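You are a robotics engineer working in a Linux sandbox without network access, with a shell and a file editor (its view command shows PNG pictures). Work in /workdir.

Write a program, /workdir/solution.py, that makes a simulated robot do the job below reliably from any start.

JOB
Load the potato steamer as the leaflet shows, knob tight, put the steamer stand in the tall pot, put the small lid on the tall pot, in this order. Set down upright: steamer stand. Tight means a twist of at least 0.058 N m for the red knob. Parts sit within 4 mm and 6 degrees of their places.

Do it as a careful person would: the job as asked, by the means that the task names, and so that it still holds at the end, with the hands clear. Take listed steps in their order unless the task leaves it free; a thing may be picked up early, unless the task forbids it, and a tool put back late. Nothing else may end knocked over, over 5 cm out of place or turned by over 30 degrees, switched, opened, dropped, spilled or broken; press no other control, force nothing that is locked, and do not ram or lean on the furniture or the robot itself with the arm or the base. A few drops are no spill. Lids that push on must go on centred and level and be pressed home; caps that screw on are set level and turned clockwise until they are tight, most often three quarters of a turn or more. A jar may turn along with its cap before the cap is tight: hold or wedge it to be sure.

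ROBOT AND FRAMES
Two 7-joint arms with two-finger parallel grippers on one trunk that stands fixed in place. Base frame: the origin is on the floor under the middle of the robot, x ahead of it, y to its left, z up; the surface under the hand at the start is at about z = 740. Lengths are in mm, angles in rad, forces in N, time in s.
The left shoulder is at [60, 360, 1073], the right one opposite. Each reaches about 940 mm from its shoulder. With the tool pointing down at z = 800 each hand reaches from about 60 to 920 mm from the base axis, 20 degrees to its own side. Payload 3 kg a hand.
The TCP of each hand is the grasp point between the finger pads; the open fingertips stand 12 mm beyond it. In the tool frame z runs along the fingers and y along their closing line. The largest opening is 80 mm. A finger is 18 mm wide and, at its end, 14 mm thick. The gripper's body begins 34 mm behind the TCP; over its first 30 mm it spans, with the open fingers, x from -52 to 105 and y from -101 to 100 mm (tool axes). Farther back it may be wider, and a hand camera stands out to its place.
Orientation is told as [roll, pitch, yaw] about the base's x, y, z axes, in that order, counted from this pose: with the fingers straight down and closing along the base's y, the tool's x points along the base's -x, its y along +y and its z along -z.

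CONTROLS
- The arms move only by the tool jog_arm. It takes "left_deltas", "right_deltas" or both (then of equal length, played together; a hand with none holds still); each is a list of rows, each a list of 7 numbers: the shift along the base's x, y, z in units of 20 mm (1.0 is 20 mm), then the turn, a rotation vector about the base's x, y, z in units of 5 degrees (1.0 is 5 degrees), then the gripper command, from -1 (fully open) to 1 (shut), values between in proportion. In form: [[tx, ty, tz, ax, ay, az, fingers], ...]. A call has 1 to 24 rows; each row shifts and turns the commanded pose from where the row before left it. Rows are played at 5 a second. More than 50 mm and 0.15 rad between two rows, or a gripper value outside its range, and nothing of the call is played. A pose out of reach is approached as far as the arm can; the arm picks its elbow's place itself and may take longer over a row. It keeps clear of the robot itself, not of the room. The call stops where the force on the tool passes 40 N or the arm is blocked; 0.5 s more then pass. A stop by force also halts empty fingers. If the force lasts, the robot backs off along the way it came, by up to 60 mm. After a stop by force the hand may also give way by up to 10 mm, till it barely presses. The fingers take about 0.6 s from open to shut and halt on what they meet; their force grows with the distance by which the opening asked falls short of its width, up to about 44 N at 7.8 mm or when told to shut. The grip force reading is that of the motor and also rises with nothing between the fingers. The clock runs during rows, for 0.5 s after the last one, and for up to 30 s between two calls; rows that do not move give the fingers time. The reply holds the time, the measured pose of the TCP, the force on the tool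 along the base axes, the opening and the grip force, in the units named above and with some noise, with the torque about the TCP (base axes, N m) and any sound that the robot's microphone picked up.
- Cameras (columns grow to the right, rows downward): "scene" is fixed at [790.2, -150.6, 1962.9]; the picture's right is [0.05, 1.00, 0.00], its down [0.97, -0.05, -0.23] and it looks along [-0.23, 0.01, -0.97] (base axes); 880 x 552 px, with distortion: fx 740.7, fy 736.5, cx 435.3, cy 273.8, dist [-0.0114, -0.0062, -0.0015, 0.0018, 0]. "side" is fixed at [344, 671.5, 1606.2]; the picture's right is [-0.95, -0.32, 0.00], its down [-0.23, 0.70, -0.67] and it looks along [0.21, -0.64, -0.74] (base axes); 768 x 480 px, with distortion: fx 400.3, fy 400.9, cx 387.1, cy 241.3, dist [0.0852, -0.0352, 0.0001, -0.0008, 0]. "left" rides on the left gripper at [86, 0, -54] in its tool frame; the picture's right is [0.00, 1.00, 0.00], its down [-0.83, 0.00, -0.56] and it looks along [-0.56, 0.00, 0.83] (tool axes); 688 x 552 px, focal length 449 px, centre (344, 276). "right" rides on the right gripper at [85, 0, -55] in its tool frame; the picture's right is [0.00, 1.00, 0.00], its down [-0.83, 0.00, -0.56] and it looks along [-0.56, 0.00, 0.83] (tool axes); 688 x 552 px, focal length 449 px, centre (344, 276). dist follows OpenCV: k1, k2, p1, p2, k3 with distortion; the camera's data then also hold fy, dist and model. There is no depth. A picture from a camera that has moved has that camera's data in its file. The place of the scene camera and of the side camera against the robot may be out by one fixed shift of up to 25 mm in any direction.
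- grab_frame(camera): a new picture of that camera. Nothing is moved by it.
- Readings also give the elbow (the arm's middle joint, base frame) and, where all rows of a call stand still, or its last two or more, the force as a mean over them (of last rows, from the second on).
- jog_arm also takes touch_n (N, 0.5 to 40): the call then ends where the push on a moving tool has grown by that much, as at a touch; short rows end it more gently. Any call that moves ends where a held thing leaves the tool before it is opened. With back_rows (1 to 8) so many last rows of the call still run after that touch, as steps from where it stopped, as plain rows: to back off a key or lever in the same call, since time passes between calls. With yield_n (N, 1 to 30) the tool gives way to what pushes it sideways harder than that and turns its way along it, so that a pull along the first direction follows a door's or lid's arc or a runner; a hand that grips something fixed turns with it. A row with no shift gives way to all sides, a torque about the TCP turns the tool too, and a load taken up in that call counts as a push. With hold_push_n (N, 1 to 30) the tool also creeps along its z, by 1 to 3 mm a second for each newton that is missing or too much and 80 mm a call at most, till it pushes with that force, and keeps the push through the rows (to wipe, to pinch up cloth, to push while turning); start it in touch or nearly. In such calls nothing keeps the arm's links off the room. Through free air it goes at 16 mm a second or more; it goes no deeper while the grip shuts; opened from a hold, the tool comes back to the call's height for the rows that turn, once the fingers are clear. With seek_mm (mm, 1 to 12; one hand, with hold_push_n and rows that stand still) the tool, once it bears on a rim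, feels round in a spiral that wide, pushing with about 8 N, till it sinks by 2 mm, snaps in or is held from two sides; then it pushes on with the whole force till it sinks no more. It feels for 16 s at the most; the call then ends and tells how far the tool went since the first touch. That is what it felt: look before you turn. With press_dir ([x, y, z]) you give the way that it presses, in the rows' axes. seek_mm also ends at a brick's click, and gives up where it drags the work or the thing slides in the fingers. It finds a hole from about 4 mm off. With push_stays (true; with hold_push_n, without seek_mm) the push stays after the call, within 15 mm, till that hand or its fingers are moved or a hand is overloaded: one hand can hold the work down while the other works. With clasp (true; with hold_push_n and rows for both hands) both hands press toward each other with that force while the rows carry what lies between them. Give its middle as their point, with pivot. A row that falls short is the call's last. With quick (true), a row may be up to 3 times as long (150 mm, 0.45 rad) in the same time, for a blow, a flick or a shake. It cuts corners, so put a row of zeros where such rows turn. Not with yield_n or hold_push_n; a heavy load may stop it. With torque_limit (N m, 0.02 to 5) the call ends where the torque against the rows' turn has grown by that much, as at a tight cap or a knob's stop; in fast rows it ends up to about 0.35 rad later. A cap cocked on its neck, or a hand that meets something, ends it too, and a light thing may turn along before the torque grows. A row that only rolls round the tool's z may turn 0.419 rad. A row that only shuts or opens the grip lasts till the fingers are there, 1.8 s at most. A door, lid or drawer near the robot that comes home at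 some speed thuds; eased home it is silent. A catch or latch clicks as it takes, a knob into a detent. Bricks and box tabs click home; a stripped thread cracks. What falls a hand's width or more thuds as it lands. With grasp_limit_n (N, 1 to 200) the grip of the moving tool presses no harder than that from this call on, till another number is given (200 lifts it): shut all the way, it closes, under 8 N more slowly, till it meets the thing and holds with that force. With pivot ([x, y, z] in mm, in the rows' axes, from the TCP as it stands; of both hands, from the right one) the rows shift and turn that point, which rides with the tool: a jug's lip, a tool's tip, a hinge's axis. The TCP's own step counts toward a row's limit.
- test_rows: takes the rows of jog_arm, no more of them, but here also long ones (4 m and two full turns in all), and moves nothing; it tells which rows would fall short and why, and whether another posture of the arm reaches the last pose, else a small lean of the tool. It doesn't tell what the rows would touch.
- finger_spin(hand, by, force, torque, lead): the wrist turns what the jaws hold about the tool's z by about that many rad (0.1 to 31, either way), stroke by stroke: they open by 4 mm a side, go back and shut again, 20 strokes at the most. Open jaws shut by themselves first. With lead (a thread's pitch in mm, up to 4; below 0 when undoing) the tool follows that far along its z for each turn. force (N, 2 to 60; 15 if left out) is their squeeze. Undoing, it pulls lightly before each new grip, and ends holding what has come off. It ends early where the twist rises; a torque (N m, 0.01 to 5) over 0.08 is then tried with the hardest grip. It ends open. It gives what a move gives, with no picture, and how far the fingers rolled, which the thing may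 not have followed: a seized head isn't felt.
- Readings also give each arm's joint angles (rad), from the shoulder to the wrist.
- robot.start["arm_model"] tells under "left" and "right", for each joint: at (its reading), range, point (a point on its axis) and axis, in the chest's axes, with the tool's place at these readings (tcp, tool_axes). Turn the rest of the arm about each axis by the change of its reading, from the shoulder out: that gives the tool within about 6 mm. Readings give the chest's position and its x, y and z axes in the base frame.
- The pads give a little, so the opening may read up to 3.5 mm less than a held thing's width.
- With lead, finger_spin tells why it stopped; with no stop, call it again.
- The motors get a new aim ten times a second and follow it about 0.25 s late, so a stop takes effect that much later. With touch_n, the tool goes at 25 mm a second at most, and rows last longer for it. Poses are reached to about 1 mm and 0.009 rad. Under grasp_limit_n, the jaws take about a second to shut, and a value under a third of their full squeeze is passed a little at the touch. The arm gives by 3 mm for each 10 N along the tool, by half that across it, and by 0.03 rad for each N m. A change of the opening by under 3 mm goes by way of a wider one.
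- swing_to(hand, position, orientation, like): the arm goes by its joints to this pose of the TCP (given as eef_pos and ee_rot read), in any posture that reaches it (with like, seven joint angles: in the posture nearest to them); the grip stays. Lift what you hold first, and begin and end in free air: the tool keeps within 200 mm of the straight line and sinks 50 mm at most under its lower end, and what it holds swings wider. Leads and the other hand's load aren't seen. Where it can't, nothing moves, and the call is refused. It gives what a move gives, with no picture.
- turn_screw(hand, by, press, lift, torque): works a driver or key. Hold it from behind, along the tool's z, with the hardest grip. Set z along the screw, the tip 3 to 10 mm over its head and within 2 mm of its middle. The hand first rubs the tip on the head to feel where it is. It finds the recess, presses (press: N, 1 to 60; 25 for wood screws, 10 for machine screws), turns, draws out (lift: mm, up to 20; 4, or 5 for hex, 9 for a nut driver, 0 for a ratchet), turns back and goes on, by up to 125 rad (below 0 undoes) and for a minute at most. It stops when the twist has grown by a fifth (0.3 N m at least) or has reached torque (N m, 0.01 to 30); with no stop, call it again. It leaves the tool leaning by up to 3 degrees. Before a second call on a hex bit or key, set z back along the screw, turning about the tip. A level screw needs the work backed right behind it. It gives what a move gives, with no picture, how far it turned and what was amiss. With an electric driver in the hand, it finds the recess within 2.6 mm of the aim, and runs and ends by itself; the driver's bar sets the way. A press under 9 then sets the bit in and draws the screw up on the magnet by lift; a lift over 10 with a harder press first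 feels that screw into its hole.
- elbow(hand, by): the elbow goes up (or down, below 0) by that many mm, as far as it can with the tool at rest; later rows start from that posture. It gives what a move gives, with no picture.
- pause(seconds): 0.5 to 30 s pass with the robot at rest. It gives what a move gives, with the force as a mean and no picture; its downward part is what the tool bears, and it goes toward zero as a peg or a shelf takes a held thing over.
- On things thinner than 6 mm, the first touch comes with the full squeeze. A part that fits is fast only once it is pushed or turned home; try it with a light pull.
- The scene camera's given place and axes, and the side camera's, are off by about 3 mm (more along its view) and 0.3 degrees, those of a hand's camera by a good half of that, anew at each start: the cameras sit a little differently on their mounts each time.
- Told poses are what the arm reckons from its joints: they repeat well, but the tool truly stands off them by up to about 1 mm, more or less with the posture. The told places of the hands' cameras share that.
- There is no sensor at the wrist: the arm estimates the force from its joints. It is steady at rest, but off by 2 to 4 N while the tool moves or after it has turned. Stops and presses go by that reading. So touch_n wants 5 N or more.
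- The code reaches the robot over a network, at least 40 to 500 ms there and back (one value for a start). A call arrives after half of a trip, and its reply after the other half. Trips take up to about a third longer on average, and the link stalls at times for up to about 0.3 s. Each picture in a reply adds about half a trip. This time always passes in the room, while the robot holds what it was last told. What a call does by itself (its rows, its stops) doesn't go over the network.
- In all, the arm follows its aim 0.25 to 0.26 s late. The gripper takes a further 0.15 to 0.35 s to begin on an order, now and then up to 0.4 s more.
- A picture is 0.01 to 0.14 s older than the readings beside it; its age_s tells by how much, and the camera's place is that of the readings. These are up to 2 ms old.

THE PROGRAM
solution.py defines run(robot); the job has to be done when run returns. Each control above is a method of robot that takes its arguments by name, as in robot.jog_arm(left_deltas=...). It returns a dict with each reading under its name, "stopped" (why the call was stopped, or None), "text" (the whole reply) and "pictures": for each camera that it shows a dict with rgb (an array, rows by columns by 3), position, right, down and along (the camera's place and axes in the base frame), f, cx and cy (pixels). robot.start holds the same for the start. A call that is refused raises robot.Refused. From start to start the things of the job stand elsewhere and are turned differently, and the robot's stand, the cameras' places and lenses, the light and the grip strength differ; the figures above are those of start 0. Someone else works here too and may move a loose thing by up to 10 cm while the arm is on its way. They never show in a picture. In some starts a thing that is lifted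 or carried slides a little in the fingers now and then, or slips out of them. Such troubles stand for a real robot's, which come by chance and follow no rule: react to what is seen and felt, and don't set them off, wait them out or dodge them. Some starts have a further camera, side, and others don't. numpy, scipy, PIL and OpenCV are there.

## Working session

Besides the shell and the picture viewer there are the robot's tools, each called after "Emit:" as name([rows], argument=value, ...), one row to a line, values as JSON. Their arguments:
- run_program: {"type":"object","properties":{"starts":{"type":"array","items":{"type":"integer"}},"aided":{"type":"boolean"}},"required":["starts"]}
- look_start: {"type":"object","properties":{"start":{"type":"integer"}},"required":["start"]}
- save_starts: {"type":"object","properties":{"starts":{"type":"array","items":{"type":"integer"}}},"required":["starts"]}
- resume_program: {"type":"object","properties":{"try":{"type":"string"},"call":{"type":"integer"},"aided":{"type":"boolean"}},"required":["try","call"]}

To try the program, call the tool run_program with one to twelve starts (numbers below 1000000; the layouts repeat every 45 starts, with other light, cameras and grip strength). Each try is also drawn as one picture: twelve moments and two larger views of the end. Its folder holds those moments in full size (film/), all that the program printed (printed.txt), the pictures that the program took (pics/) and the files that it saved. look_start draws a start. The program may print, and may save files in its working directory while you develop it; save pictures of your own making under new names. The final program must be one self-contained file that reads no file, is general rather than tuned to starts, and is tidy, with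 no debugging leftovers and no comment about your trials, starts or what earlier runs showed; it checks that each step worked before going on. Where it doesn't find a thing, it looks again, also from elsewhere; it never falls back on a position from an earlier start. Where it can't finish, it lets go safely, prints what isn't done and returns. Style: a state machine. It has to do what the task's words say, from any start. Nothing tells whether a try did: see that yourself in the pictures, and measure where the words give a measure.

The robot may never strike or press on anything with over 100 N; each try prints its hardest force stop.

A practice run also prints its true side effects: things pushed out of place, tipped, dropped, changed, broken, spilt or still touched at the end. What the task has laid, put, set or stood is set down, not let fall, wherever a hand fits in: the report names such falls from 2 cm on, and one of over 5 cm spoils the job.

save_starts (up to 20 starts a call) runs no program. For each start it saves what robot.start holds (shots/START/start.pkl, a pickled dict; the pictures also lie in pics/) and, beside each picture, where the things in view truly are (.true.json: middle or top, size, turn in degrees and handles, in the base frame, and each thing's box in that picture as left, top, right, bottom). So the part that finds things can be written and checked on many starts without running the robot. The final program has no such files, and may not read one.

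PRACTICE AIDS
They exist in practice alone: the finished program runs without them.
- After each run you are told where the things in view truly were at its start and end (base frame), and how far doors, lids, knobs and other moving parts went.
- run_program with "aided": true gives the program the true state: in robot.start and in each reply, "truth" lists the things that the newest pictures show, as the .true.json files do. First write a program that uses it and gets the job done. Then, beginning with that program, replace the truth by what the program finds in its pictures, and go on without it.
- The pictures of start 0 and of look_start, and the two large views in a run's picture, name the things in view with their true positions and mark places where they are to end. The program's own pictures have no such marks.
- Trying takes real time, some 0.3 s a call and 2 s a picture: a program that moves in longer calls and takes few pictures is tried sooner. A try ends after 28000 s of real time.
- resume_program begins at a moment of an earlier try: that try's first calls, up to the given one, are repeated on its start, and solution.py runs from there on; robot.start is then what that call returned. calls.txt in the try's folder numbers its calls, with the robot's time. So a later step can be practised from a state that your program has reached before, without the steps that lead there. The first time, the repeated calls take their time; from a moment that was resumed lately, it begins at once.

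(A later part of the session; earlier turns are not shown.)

Emit:
run_program(starts=[900,947,994,1043,1091,1137,1183,1244], aided=true)

```text
start 900: the program ran to its end; ended at 1129 s after 620 calls; force stops 0; side effects: none; picture: runs/028_start900/film.png
truly, at the start (base frame, mm): steamer stand middle [603.0, 8.0, 819.0], turned -86.0 degrees; steaming plate middle [513.0, 361.0, 765.0], turned -92.0 degrees; scrubbed potato middle [489.0, 48.0, 754.0], turned 27.0 degrees; scrubbed potato middle [447.0, -10.0, 754.0], turned 105.0 degrees; scrubbed potato middle [445.0, -127.0, 758.0], turned 149.0 degrees; steaming plate middle [470.0, 191.0, 765.0], turned -90.0 degrees; scrubbed potato middle [757.0, 22.0, 754.0], turned -70.0 degrees; scrubbed potato middle [704.0, 32.0, 754.0], turned 179.0 degrees; scrubbed potato middle [404.0, -217.0, 754.0], turned 7.0 degrees; steaming plate middle [681.0, 183.0, 765.0], turned 83.0 degrees; scrubbed potato middle [501.0, -120.0, 758.0], turned -169.0 degrees; scrubbed potato middle [454.0, -277.0, 754.0], turned -8.0 degrees; scrubbed potato middle [532.0, -230.0, 758.0], turned 83.0 degrees; red knob middle [431.0, 46.0, 753.0], turned -175.0 degrees; tall pot middle [549.0, -470.0, 824.0], turned -129.0 degrees; small lid middle [705.0, -190.0, 771.0], turned 1.0 degrees
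truly, at the end (base frame, mm): steamer stand middle [548.0, -471.0, 823.0], turned -88.0 degrees; steaming plate middle [548.0, -471.0, 869.0], turned -149.0 degrees; scrubbed potato middle [572.0, -509.0, 781.0], turned -49.0 degrees; scrubbed potato middle [505.0, -470.0, 823.0], turned 75.0 degrees; scrubbed potato middle [569.0, -506.0, 822.0], turned 141.0 degrees; steaming plate middle [548.0, -470.0, 827.0], turned -31.0 degrees; scrubbed potato middle [507.0, -467.0, 781.0], turned -41.0 degrees; scrubbed potato middle [573.0, -437.0, 781.0], turned -164.0 degrees; scrubbed potato middle [569.0, -506.0, 864.0], turned 3.0 degrees; steaming plate middle [548.0, -471.0, 785.0], turned 89.0 degrees; scrubbed potato middle [571.0, -436.0, 822.0], turned -155.0 degrees; scrubbed potato middle [568.0, -433.0, 864.0], turned 6.0 degrees; scrubbed potato middle [506.0, -475.0, 865.0], turned 142.0 degrees; red knob middle [548.0, -471.0, 903.0], turned -18.0 degrees; tall pot middle [549.0, -470.0, 824.0], turned -129.0 degrees; small lid middle [548.0, -469.0, 932.0], turned 1.0 degrees
EMULATED slip THREAD_PLATE 5
Could not put the plate on the rod: the thing slipped out of the fingers.
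EMULATED slip SEAT_POTATO 6
Could not put the potato in a cup: the thing slipped out of the fingers.
The knob is tight, with a twist of about 0.25 N m.
EMULATED slip LOWER_STAND 2
Could not put the stand in the pot: the thing slipped out of the fingers.
EMULATED slip SET_LID 9
Could not put the lid on the pot: the thing slipped out of the fingers.
The steamer is loaded and in the pot, and the lid is on.

start 947: the program ran to its end; ended at 1414 s after 816 calls; force stops 0; side effects: steam lid was dropped, not set down; small lid was let fall 15 cm into its place; picture: runs/028_start947/film.png
truly, at the start (base frame, mm): steamer stand middle [448.0, 65.0, 819.0], turned -100.0 degrees; steaming plate middle [360.0, 415.0, 765.0], turned -90.0 degrees; scrubbed potato middle [369.0, -59.0, 758.0], turned 145.0 degrees; scrubbed potato middle [308.0, -125.0, 758.0], turned 137.0 degrees; scrubbed potato middle [423.0, -116.0, 758.0], turned 80.0 degrees; steaming plate middle [324.0, 254.0, 765.0], turned -90.0 degrees; scrubbed potato middle [257.0, -32.0, 754.0], turned 97.0 degrees; scrubbed potato middle [260.0, -189.0, 754.0], turned -101.0 degrees; scrubbed potato middle [360.0, -177.0, 758.0], turned -35.0 degrees; steaming plate middle [520.0, 415.0, 765.0], turned -90.0 degrees; scrubbed potato middle [587.0, 6.0, 754.0], turned -2.0 degrees; scrubbed potato middle [583.0, 65.0, 754.0], turned 24.0 degrees; scrubbed potato middle [330.0, 67.0, 754.0], turned -166.0 degrees; red knob middle [254.0, 381.0, 753.0], turned 54.0 degrees; tall pot middle [434.0, -429.0, 824.0], turned -146.0 degrees; small lid middle [650.0, -148.0, 771.0], turned -3.0 degrees
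truly, at the end (base frame, mm): steamer stand middle [435.0, -429.0, 823.0], turned -120.0 degrees; steaming plate middle [434.0, -429.0, 869.0], turned -172.0 degrees; scrubbed potato middle [395.0, -414.0, 780.0], turned 162.0 degrees; scrubbed potato middle [438.0, -473.0, 822.0], turned 113.0 degrees; scrubbed potato middle [441.0, -473.0, 864.0], turned 17.0 degrees; steaming plate middle [435.0, -429.0, 785.0], turned -173.0 degrees; scrubbed potato middle [467.0, -405.0, 822.0], turned 108.0 degrees; scrubbed potato middle [440.0, -472.0, 780.0], turned -145.0 degrees; scrubbed potato middle [394.0, -415.0, 822.0], turned 0.0 degrees; steaming plate middle [435.0, -429.0, 827.0], turned -173.0 degrees; scrubbed potato middle [396.0, -414.0, 864.0], turned 2.0 degrees; scrubbed potato middle [465.0, -405.0, 865.0], turned -20.0 degrees; scrubbed potato middle [469.0, -406.0, 780.0], turned 176.0 degrees; red knob middle [435.0, -429.0, 903.0], turned -146.0 degrees; tall pot middle [434.0, -429.0, 824.0], turned -146.0 degrees; small lid middle [648.0, -148.0, 771.0], turned -4.0 degrees
EMULATED slip SEAT_POTATO 4
Could not put the potato in a cup: the thing slipped out of the fingers.
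EMULATED slip THREAD_PLATE 8
Could not put the plate on the rod: the thing slipped out of the fingers.
Could not take a potato: the fingers met something beside the potato.
Could not take a potato: the fingers met something beside the potato.
The knob is tight, with a twist of about 0.14 N m.
EMULATED slip LOWER_STAND 2
Could not put the stand in the pot: the thing slipped out of the fingers.
EMULATED slip SET_LID 6
Could not put the lid on the pot: the thing slipped out of the fingers.
Could not take the lid: the lid is not where it was expected.
Could not take the lid: the lid is not where it was expected.
Could not take the lid: the lid is not where it was expected.
Could not take the lid: the lid is not where it was expected.
Could not take the lid: the lid is not where it was expected.
Not done: lid not on the pot.

start 994: the program did not end by itself; ended at 1094 s after 616 calls; force stops 0; side effects: steam lid was dropped, not set down; small lid was let fall 21 cm into its place; picture: runs/028_start994/film.png
truly, at the start (base frame, mm): steamer stand middle [653.0, 48.0, 819.0], turned 5.0 degrees; steaming plate middle [446.0, 422.0, 765.0], turned -88.0 degrees; scrubbed potato middle [367.0, 21.0, 754.0], turned 176.0 degrees; scrubbed potato middle [439.0, 30.0, 754.0], turned -70.0 degrees; scrubbed potato middle [405.0, -134.0, 758.0], turned -99.0 degrees; steaming plate middle [450.0, 252.0, 765.0], turned -88.0 degrees; scrubbed potato middle [375.0, 127.0, 754.0], turned -38.0 degrees; scrubbed potato middle [356.0, -189.0, 754.0], turned -5.0 degrees; scrubbed potato middle [460.0, -177.0, 758.0], turned -35.0 degrees; steaming plate middle [605.0, 426.0, 765.0], turned -88.0 degrees; scrubbed potato middle [512.0, -73.0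, 758.0], turned 12.0 degrees; scrubbed potato middle [512.0, -125.0, 758.0], turned 59.0 degrees; scrubbed potato middle [540.0, 41.0, 754.0], turned 176.0 degrees; red knob middle [566.0, 290.0, 757.0], turned 109.0 degrees; tall pot middle [559.0, -400.0, 824.0], turned -13.0 degrees; small lid middle [670.0, -140.0, 771.0], turned -90.0 degrees
truly, at the end (base frame, mm): steamer stand middle [560.0, -399.0, 823.0], turned -45.0 degrees; steaming plate middle [559.0, -400.0, 869.0], turned -82.0 degrees; scrubbed potato middle [601.0, -395.0, 864.0], turned 155.0 degrees; scrubbed potato middle [532.0, -367.0, 864.0], turned -131.0 degrees; scrubbed potato middle [546.0, -441.0, 823.0], turned 162.0 degrees; steaming plate middle [561.0, -400.0, 785.0], turned -81.0 degrees; scrubbed potato middle [544.0, -441.0, 864.0], turned -152.0 degrees; scrubbed potato middle [533.0, -367.0, 781.0], turned 75.0 degrees; scrubbed potato middle [531.0, -366.0, 822.0], turned -16.0 degrees; steaming plate middle [559.0, -400.0, 827.0], turned 160.0 degrees; scrubbed potato middle [545.0, -442.0, 781.0], turned -7.0 degrees; scrubbed potato middle [601.0, -394.0, 822.0], turned -1.0 degrees; scrubbed potato middle [604.0, -397.0, 781.0], turned 175.0 degrees; red knob middle [560.0, -399.0, 903.0], turned -150.0 degrees; tall pot middle [559.0, -400.0, 824.0], turned -13.0 degrees; small lid middle [656.0, -175.0, 771.0], turned -90.0 degrees
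EMULATED slip THREAD_PLATE 4
Could not put the plate on the rod: the thing slipped out of the fingers.
EMULATED slip SEAT_POTATO 3
Could not put the potato in a cup: the thing slipped out of the fingers.
The knob is tight, with a twist of about 0.18 N m.
EMULATED slip LOWER_STAND 7
Could not put the stand in the pot: the thing slipped out of the fingers.
EMULATED slip SET_LID 9
Could not put the lid on the pot: the thing slipped out of the fingers.

start 1043: the program ran to its end; ended at 1153 s after 634 calls; force stops 0; side effects: none; picture: runs/028_start1043/film.png
truly, at the start (base frame, mm): steamer stand middle [645.0, 60.0, 819.0], turned -90.0 degrees; steaming plate middle [559.0, 403.0, 765.0], turned -92.0 degrees; scrubbed potato middle [679.0, -105.0, 754.0], turned -128.0 degrees; scrubbed potato middle [474.0, 33.0, 754.0], turned 58.0 degrees; scrubbed potato middle [468.0, 105.0, 754.0], turned -1.0 degrees; steaming plate middle [552.0, 233.0, 765.0], turned -92.0 degrees; scrubbed potato middle [542.0, 39.0, 754.0], turned 161.0 degrees; scrubbed potato middle [452.0, -159.0, 754.0], turned 105.0 degrees; scrubbed potato middle [499.0, -237.0, 754.0], turned 174.0 degrees; steaming plate middle [720.0, 428.0, 765.0], turned 177.0 degrees; scrubbed potato middle [797.0, 93.0, 754.0], turned 145.0 degrees; scrubbed potato middle [777.0, 12.0, 754.0], turned -103.0 degrees; scrubbed potato middle [478.0, -25.0, 754.0], turned -165.0 degrees; red knob middle [751.0, 230.0, 757.0], turned -155.0 degrees; tall pot middle [698.0, -431.0, 824.0], turned 105.0 degrees; small lid middle [814.0, -141.0, 771.0], turned 89.0 degrees
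truly, at the end (base frame, mm): steamer stand middle [697.0, -430.0, 823.0], turned -95.0 degrees; steaming plate middle [696.0, -431.0, 827.0], turned -162.0 degrees; scrubbed potato middle [712.0, -472.0, 864.0], turned -147.0 degrees; steaming plate middle [696.0, -430.0, 785.0], turned -41.0 degrees; scrubbed potato middle [712.0, -471.0, 780.0], turned -176.0 degrees; scrubbed potato middle [654.0, -422.0, 864.0], turned 107.0 degrees; scrubbed potato middle [657.0, -424.0, 823.0], turned -116.0 degrees; steaming plate middle [697.0, -430.0, 869.0], turned -40.0 degrees; scrubbed potato middle [725.0, -400.0, 780.0], turned 54.0 degrees; scrubbed potato middle [656.0, -424.0, 781.0], turned -165.0 degrees; red knob middle [697.0, -430.0, 903.0], turned 164.0 degrees; tall pot middle [698.0, -431.0, 824.0], turned 105.0 degrees; small lid middle [697.0, -431.0, 932.0], turned 93.0 degrees
Could not take a plate: the fingers shut to 0 mm, not 18 mm.
EMULATED slip THREAD_PLATE 4
Could not put the plate on the rod: the thing slipped out of the fingers.
EMULATED slip SEAT_POTATO 6
Could not put the potato in a cup: the thing slipped out of the fingers.
The knob is tight, with a twist of about 0.19 N m.
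EMULATED slip LOWER_STAND 2
Could not put the stand in the pot: the thing slipped out of the fingers.
EMULATED slip SET_LID 8
Could not put the lid on the pot: the thing slipped out of the fingers.
The steamer is loaded and in the pot, and the lid is on.

start 1091: the program ran to its end; ended at 1295 s after 699 calls; force stops 1, the hardest at 40 N; side effects: none; picture: runs/028_start1091/film.png
truly, at the start (base frame, mm): steamer stand middle [589.0, 89.0, 819.0], turned -178.0 degrees; steaming plate middle [542.0, 428.0, 765.0], turned -90.0 degrees; scrubbed potato middle [627.0, -18.0, 754.0], turned -159.0 degrees; scrubbed potato middle [608.0, -144.0, 758.0], turned -160.0 degrees; scrubbed potato middle [476.0, 5.0, 754.0], turned -174.0 degrees; steaming plate middle [542.0, 258.0, 765.0], turned -90.0 degrees; scrubbed potato middle [494.0, -65.0, 758.0], turned 36.0 degrees; scrubbed potato middle [468.0, -288.0, 754.0], turned 49.0 degrees; scrubbed potato middle [560.0, -270.0, 754.0], turned 123.0 degrees; steaming plate middle [702.0, 428.0, 765.0], turned -90.0 degrees; scrubbed potato middle [534.0, -183.0, 758.0], turned 66.0 degrees; scrubbed potato middle [798.0, 108.0, 754.0], turned 163.0 degrees; scrubbed potato middle [666.0, -298.0, 754.0], turned -62.0 degrees; red knob middle [743.0, 247.0, 757.0], turned 88.0 degrees; tall pot middle [641.0, -450.0, 824.0], turned -96.0 degrees; small lid middle [770.0, -140.0, 771.0], turned -90.0 degrees
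truly, at the end (base frame, mm): steamer stand middle [641.0, -449.0, 823.0], turned 161.0 degrees; steaming plate middle [641.0, -449.0, 827.0], turned -170.0 degrees; scrubbed potato middle [647.0, -495.0, 823.0], turned 172.0 degrees; scrubbed potato middle [600.0, -433.0, 780.0], turned -81.0 degrees; scrubbed potato middle [600.0, -433.0, 864.0], turned -4.0 degrees; steaming plate middle [641.0, -449.0, 785.0], turned -169.0 degrees; scrubbed potato middle [675.0, -421.0, 781.0], turned 32.0 degrees; scrubbed potato middle [672.0, -422.0, 864.0], turned 162.0 degrees; scrubbed potato middle [648.0, -489.0, 864.0], turned 9.0 degrees; steaming plate middle [641.0, -449.0, 869.0], turned -170.0 degrees; scrubbed potato middle [602.0, -436.0, 822.0], turned 105.0 degrees; scrubbed potato middle [648.0, -491.0, 781.0], turned -9.0 degrees; scrubbed potato middle [674.0, -421.0, 823.0], turned -5.0 degrees; red knob middle [641.0, -449.0, 903.0], turned 55.0 degrees; tall pot middle [641.0, -450.0, 824.0], turned -96.0 degrees; small lid middle [641.0, -450.0, 932.0], turned -90.0 degrees
Could not take a plate: the fingers shut to 0 mm, not 18 mm.
EMULATED slip THREAD_PLATE 6
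Could not put the plate on the rod: the thing slipped out of the fingers.
EMULATED slip SEAT_POTATO 8
Could not put the potato in a cup: the thing slipped out of the fingers.
The knob is tight, with a twist of about 0.15 N m.
EMULATED slip LOWER_STAND 3
Could not put the stand in the pot: the thing slipped out of the fingers.
Could not shift a potato to the middle of its cup: stopped in row 2 (left hand): the force on the tool passed its limit at 40 N (the readings are from after the stop); the commanded pose is now the measured one.
EMULATED slip SET_LID 4
Could not put the lid on the pot: the thing slipped out of the fingers.
The steamer is loaded and in the pot, and the lid is on.

start 1137: the program ran to its end; ended at 1173 s after 615 calls; force stops 2, the hardest at 40 N; side effects: none; picture: runs/028_start1137/film.png
truly, at the start (base frame, mm): steamer stand middle [553.0, 61.0, 819.0], turned -90.0 degrees; steaming plate middle [456.0, 445.0, 765.0], turned -93.0 degrees; scrubbed potato middle [376.0, -236.0, 754.0], turned -44.0 degrees; scrubbed potato middle [438.0, 22.0, 754.0], turned -47.0 degrees; scrubbed potato middle [436.0, -175.0, 758.0], turned -89.0 degrees; steaming plate middle [457.0, 255.0, 765.0], turned 101.0 degrees; scrubbed potato middle [353.0, -45.0, 754.0], turned -85.0 degrees; scrubbed potato middle [458.0, -68.0, 758.0], turned -3.0 degrees; scrubbed potato middle [439.0, -235.0, 754.0], turned 55.0 degrees; steaming plate middle [615.0, 437.0, 765.0], turned -93.0 degrees; scrubbed potato middle [654.0, 28.0, 754.0], turned 173.0 degrees; scrubbed potato middle [404.0, -122.0, 758.0], turned -167.0 degrees; scrubbed potato middle [512.0, -177.0, 758.0], turned 106.0 degrees; red knob middle [432.0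, 82.0, 753.0], turned -63.0 degrees; tall pot middle [586.0, -425.0, 824.0], turned -164.0 degrees; small lid middle [687.0, -142.0, 771.0], turned -91.0 degrees
truly, at the end (base frame, mm): steamer stand middle [553.0, 61.0, 819.0], turned -91.0 degrees; steaming plate middle [456.0, 445.0, 765.0], turned -93.0 degrees; scrubbed potato middle [520.0, 163.0, 757.0], turned 50.0 degrees; scrubbed potato middle [438.0, 22.0, 754.0], turned -47.0 degrees; scrubbed potato middle [592.0, 134.0, 757.0], turned -52.0 degrees; steaming plate middle [565.0, 167.0, 763.0], turned 96.0 degrees; scrubbed potato middle [353.0, -45.0, 754.0], turned -85.0 degrees; scrubbed potato middle [458.0, -68.0, 758.0], turned -3.0 degrees; scrubbed potato middle [581.0, 206.0, 761.0], turned 164.0 degrees; steaming plate middle [566.0, 166.0, 805.0], turned -145.0 degrees; scrubbed potato middle [654.0, 28.0, 754.0], turned 173.0 degrees; scrubbed potato middle [404.0, -122.0, 758.0], turned -166.0 degrees; scrubbed potato middle [512.0, -177.0, 758.0], turned 106.0 degrees; red knob middle [432.0, 82.0, 753.0], turned -63.0 degrees; tall pot middle [586.0, -425.0, 824.0], turned -164.0 degrees; small lid middle [687.0, -142.0, 771.0], turned -91.0 degrees
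EMULATED slip THREAD_PLATE 7
Could not put the plate on the rod: the thing slipped out of the fingers.
Could not shift a potato to the middle of its cup: the fingers shut to 0 mm, not 31 mm.
Could not shift a potato to the middle of its cup: the fingers shut to 0 mm, not 31 mm.
Could not shift a potato to the middle of its cup: the fingers shut to 0 mm, not 31 mm.
Could not shift a potato to the middle of its cup: stopped in row 4 (left hand): the force on the tool passed its limit at 40 N (the readings are from after the stop); the commanded pose is now the measured one.
Could not shift a potato to the middle of its cup: stopped in row 2 (left hand): the force on the tool passed its limit at 40 N (the readings are from after the stop); the commanded pose is now the measured one.
Could not shift a potato to the middle of its cup: the fingers shut to 0 mm, not 31 mm.
Could not shift a potato to the middle of its cup: the fingers shut to 0 mm, not 31 mm.
Could not shift a potato to the middle of its cup: the fingers shut to 0 mm, not 31 mm.
Could not put the plate on the rod: the plate does not go down the rod.
Could not check what is on the stand: the stand is not where it was expected.
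Could not check what is on the stand: the stand is not where it was expected.
Could not check what is on the stand: the stand is not where it was expected.
Could not check what is on the stand: the stand is not where it was expected.
Could not check what is on the stand: the stand is not where it was expected.
Could not check what is on the stand: the stand is not where it was expected.
Not done: 1 plate(s) not on the stand, 6 potato(es) not loaded, knob not tight, stand not in the pot, lid not on the pot.

start 1183: the program ran to its end; ended at 1192 s after 588 calls; force stops 0; side effects: none; picture: runs/028_start1183/film.png
truly, at the start (base frame, mm): steamer stand middle [544.0, 65.0, 819.0], turned -92.0 degrees; steaming plate middle [454.0, 424.0, 765.0], turned -94.0 degrees; scrubbed potato middle [423.0, 47.0, 754.0], turned 62.0 degrees; scrubbed potato middle [397.0, -153.0, 758.0], turned -47.0 degrees; scrubbed potato middle [364.0, -229.0, 754.0], turned -94.0 degrees; steaming plate middle [442.0, 254.0, 765.0], turned -94.0 degrees; scrubbed potato middle [355.0, -59.0, 754.0], turned -92.0 degrees; scrubbed potato middle [663.0, 98.0, 754.0], turned -75.0 degrees; scrubbed potato middle [460.0, -177.0, 758.0], turned -35.0 degrees; steaming plate middle [613.0, 413.0, 765.0], turned -94.0 degrees; scrubbed potato middle [408.0, 111.0, 754.0], turned 81.0 degrees; scrubbed potato middle [410.0, -94.0, 758.0], turned -13.0 degrees; scrubbed potato middle [424.0, -4.0, 754.0], turned 2.0 degrees; red knob middle [704.0, -7.0, 753.0], turned 147.0 degrees; tall pot middle [525.0, -421.0, 824.0], turned -29.0 degrees; small lid middle [670.0, -140.0, 771.0], turned -90.0 degrees
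truly, at the end (base frame, mm): steamer stand middle [525.0, -420.0, 823.0], turned -118.0 degrees; steaming plate middle [525.0, -421.0, 869.0], turned -175.0 degrees; scrubbed potato middle [559.0, -395.0, 780.0], turned 34.0 degrees; scrubbed potato middle [487.0, -400.0, 864.0], turned -65.0 degrees; steaming plate middle [526.0, -421.0, 785.0], turned -175.0 degrees; scrubbed potato middle [562.0, -396.0, 864.0], turned -116.0 degrees; scrubbed potato middle [484.0, -404.0, 781.0], turned 120.0 degrees; scrubbed potato middle [530.0, -464.0, 864.0], turned -134.0 degrees; steaming plate middle [525.0, -421.0, 827.0], turned -175.0 degrees; scrubbed potato middle [531.0, -465.0, 780.0], turned 91.0 degrees; scrubbed potato middle [528.0, -463.0, 822.0], turned -71.0 degrees; scrubbed potato middle [559.0, -395.0, 823.0], turned 78.0 degrees; red knob middle [525.0, -420.0, 903.0], turned 95.0 degrees; tall pot middle [525.0, -421.0, 824.0], turned -29.0 degrees; small lid middle [525.0, -420.0, 932.0], turned -89.0 degrees
EMULATED slip SEAT_POTATO 4
Could not put the potato in a cup: the thing slipped out of the fingers.
EMULATED slip THREAD_PLATE 6
Could not put the plate on the rod: the thing slipped out of the fingers.
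The knob is tight, with a twist of about 0.24 N m.
EMULATED slip LOWER_STAND 5
Could not put the stand in the pot: the thing slipped out of the fingers.
EMULATED slip SET_LID 8
Could not put the lid on the pot: the thing slipped out of the fingers.
The steamer is loaded and in the pot, and the lid is on.

start 1244: the program ran to its end; ended at 1241 s after 655 calls; force stops 0; side effects: none; picture: runs/028_start1244/film.png
truly, at the start (base frame, mm): steamer stand middle [689.0, -19.0, 819.0], turned -90.0 degrees; steaming plate middle [572.0, 342.0, 765.0], turned -104.0 degrees; scrubbed potato middle [803.0, -86.0, 754.0], turned 130.0 degrees; scrubbed potato middle [545.0, -181.0, 758.0], turned -124.0 degrees; scrubbed potato middle [632.0, -343.0, 754.0], turned 76.0 degrees; steaming plate middle [656.0, 149.0, 765.0], turned 2.0 degrees; scrubbed potato middle [586.0, -70.0, 754.0], turned -107.0 degrees; scrubbed potato middle [840.0, 9.0, 754.0], turned 165.0 degrees; scrubbed potato middle [635.0, -265.0, 758.0], turned 108.0 degrees; steaming plate middle [762.0, 338.0, 765.0], turned -90.0 degrees; scrubbed potato middle [550.0, -9.0, 754.0], turned 1.0 degrees; scrubbed potato middle [528.0, -346.0, 754.0], turned -87.0 degrees; scrubbed potato middle [572.0, -123.0, 754.0], turned 80.0 degrees; red knob middle [834.0, 223.0, 757.0], turned 134.0 degrees; tall pot middle [685.0, -492.0, 824.0], turned -82.0 degrees; small lid middle [820.0, -240.0, 771.0], turned -90.0 degrees
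truly, at the end (base frame, mm): steamer stand middle [683.0, -494.0, 823.0], turned -117.0 degrees; steaming plate middle [683.0, -494.0, 869.0], turned -47.0 degrees; scrubbed potato middle [694.0, -539.0, 781.0], turned 175.0 degrees; scrubbed potato middle [692.0, -537.0, 823.0], turned 138.0 degrees; scrubbed potato middle [693.0, -535.0, 864.0], turned -112.0 degrees; steaming plate middle [682.0, -494.0, 785.0], turned -45.0 degrees; scrubbed potato middle [639.0, -484.0, 823.0], turned -167.0 degrees; scrubbed potato middle [642.0, -483.0, 780.0], turned -148.0 degrees; scrubbed potato middle [640.0, -481.0, 864.0], turned 72.0 degrees; steaming plate middle [682.0, -493.0, 827.0], turned -164.0 degrees; scrubbed potato middle [713.0, -461.0, 822.0], turned -25.0 degrees; scrubbed potato middle [714.0, -466.0, 864.0], turned -53.0 degrees; scrubbed potato middle [714.0, -465.0, 780.0], turned 88.0 degrees; red knob middle [683.0, -494.0, 903.0], turned 71.0 degrees; tall pot middle [685.0, -492.0, 824.0], turned -82.0 degrees; small lid middle [684.0, -493.0, 932.0], turned -90.0 degrees
EMULATED slip THREAD_PLATE 4
Could not put the plate on the rod: the thing slipped out of the fingers.
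EMULATED slip SEAT_POTATO 8
Could not put the potato in a cup: the thing slipped out of the fingers.
The knob is tight, with a twist of about 0.16 N m.
EMULATED slip LOWER_STAND 4
Could not put the stand in the pot: the thing slipped out of the fingers.
EMULATED slip SET_LID 7
Could not put the lid on the pot: the thing slipped out of the fingers.
The steamer is loaded and in the pot, and the lid is on.
```

```bash
cd /workdir && ls && wc -l dev/p*.py && tail -30 runs/028_start994/log.txt | cut -c1-260
```

```text
__pycache__
ctx.sh
dev
ed.py
lg.sh
lib.py
mk.sh
pics
resume.py
runs
shots
solution.py
start0
v
  101 dev/p1_head.py
  426 dev/p2_vision.py
  357 dev/p3_plan.py
  744 dev/p4_job.py
  105 dev/p9_debug.py
    2 dev/p9_resume.py
 1735 total
1059.6 look 113 right
1059.6    find_lid [ 670.5 -140.5  739.6] [(array([ 670.1, -140.1,  739.9]), 0.86, np.float64(-0.0), np.float64(0.9), 'err', array([ 0.1, -0.1]))]
1061.6    pl4 r 5 [ 670.  -139.3  821.9   -0.1    9.7    0. ] F [0.2, -1.4, -0.5] -0.07 gap 61.6 0.1 [18 41  1 95  3 53 17]  
1063.2    pl4 r 5 [ 670.  -140.7  799.2   -0.1    9.8    0. ] F [0.1, -0.8, 1.4] 0.13 gap 61.6 0.0 [18 43  1 95  3 51 17]  
1065.1    pl4 r 2 [ 670.1 -140.6  799.7   -0.1   10.     0. ] F [-0.5, 0.3, -0.6] 0.0 gap 41.0 24.3 [18 43  1 95  3 52 17]  
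1065.1    plan Plan(cost=np.float64(-0.19215001863216158), hand='right', take=array([ 669.8, -140.4,  799.9,    0. ,   10. ,    0. ]), leave=array([ 558.6, -400.6,  962. ,    0. ,   10. ,    0. ]), opening=62)
1065.1 == SET_LID (3, 0, True, True)
1069.0 !! the thing slipped out of the fingers
1069.0    pl4 r 16 [ 614.2 -271.3 1040.4   -0.2   10.     0.1] F [-0.9, 1.5, -0.1] 0.14 gap 0.0 17.8 [ 11  10  -2 109   2  71   8]  [('heard', 'thud')]
1069.0 SETBACK
1069.0 == RECOVER (3, 0, True, True)
1070.8    pl4 r 4 [ 614.4 -271.4 1070.2   -0.2   10.     0.1] F [0.0, 0.6, -0.8] 0.09 gap 18.0 0.1 [ 11   8  -2 106   2  75   8]  
1074.0    pl4 r 9 [ 390.4 -344.3 1299.9    0.2    0.2    0.1] F [-1.1, -0.4, -0.9] 0.11 gap 18.0 0.1 [ 10 -37  -5 120  -3  98   6]  
1074.0 == SURVEY (3, 0, True, True)
1076.7    pl4 l 9 [ 626.9  369.2 1129.7    0.2   28.     0.1] F [2.0, 3.0, 1.3] 0.57 gap 79.9 0.0 [  1  22  -3  78   0 109  -1]  
1076.7    pl4 r 10 [ 626.4 -100.1 1129.3   -0.3   27.9   -0.3] F [-0.1, 0.4, 0.3] 0.12 gap 79.9 0.0 [ 17  34   6  59   8 113  25]  
1077.9 look 114 left
1079.2 look 115 right
1081.6    pl4 l 7 [ 626.7   89.  1128.9    0.    28.    -0.3] F [3.1, 2.9, 1.3] 0.53 gap 79.9 0.0 [ 18  36   6  57   8 113  25]  
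1081.6    pl4 r 7 [ 626.8 -350.8 1129.9    0.    28.    -0.1] F [-0.6, 0.1, -1.4] 0.1 gap 79.9 0.0 [  2  22  -2  78   1 109   1]  
1082.7 look 116 left
1084.0 look 117 right
1086.0    pl4 l 2 [ 670.4   89.7 1130.2   -0.1   18.     0.1] F [3.7, 1.9, 2.4] 0.42 gap 79.9 0.1 [ 19  37   5  54   4 106  24]  
1086.0    pl4 r 2 [ 669.  -350.1 1130.     0.    18.     0.1] F [-0.5, -0.4, -0.2] 0.01 gap 79.9 0.0 [ 2 23 -2 76  1 99  0]  
1087.2 look 118 left
1088.5 look 119 right
1091.2    pl4 l 9 [ 669.4  369.2 1129.9   -0.3   17.9    0.1] F [3.7, 1.9, 3.0] 0.51 gap 79.9 0.0 [ 1 23 -2 76  1 99 -1]  
1091.2    pl4 r 7 [ 669.9 -110.5 1130.1    0.    18.     0.1] F [-0.5, -1.0, -1.1] -0.02 gap 79.9 0.0 [ 17  35   5  58   4 104  22]  
1092.3 look 120 left
1093.6 look 121 right
```

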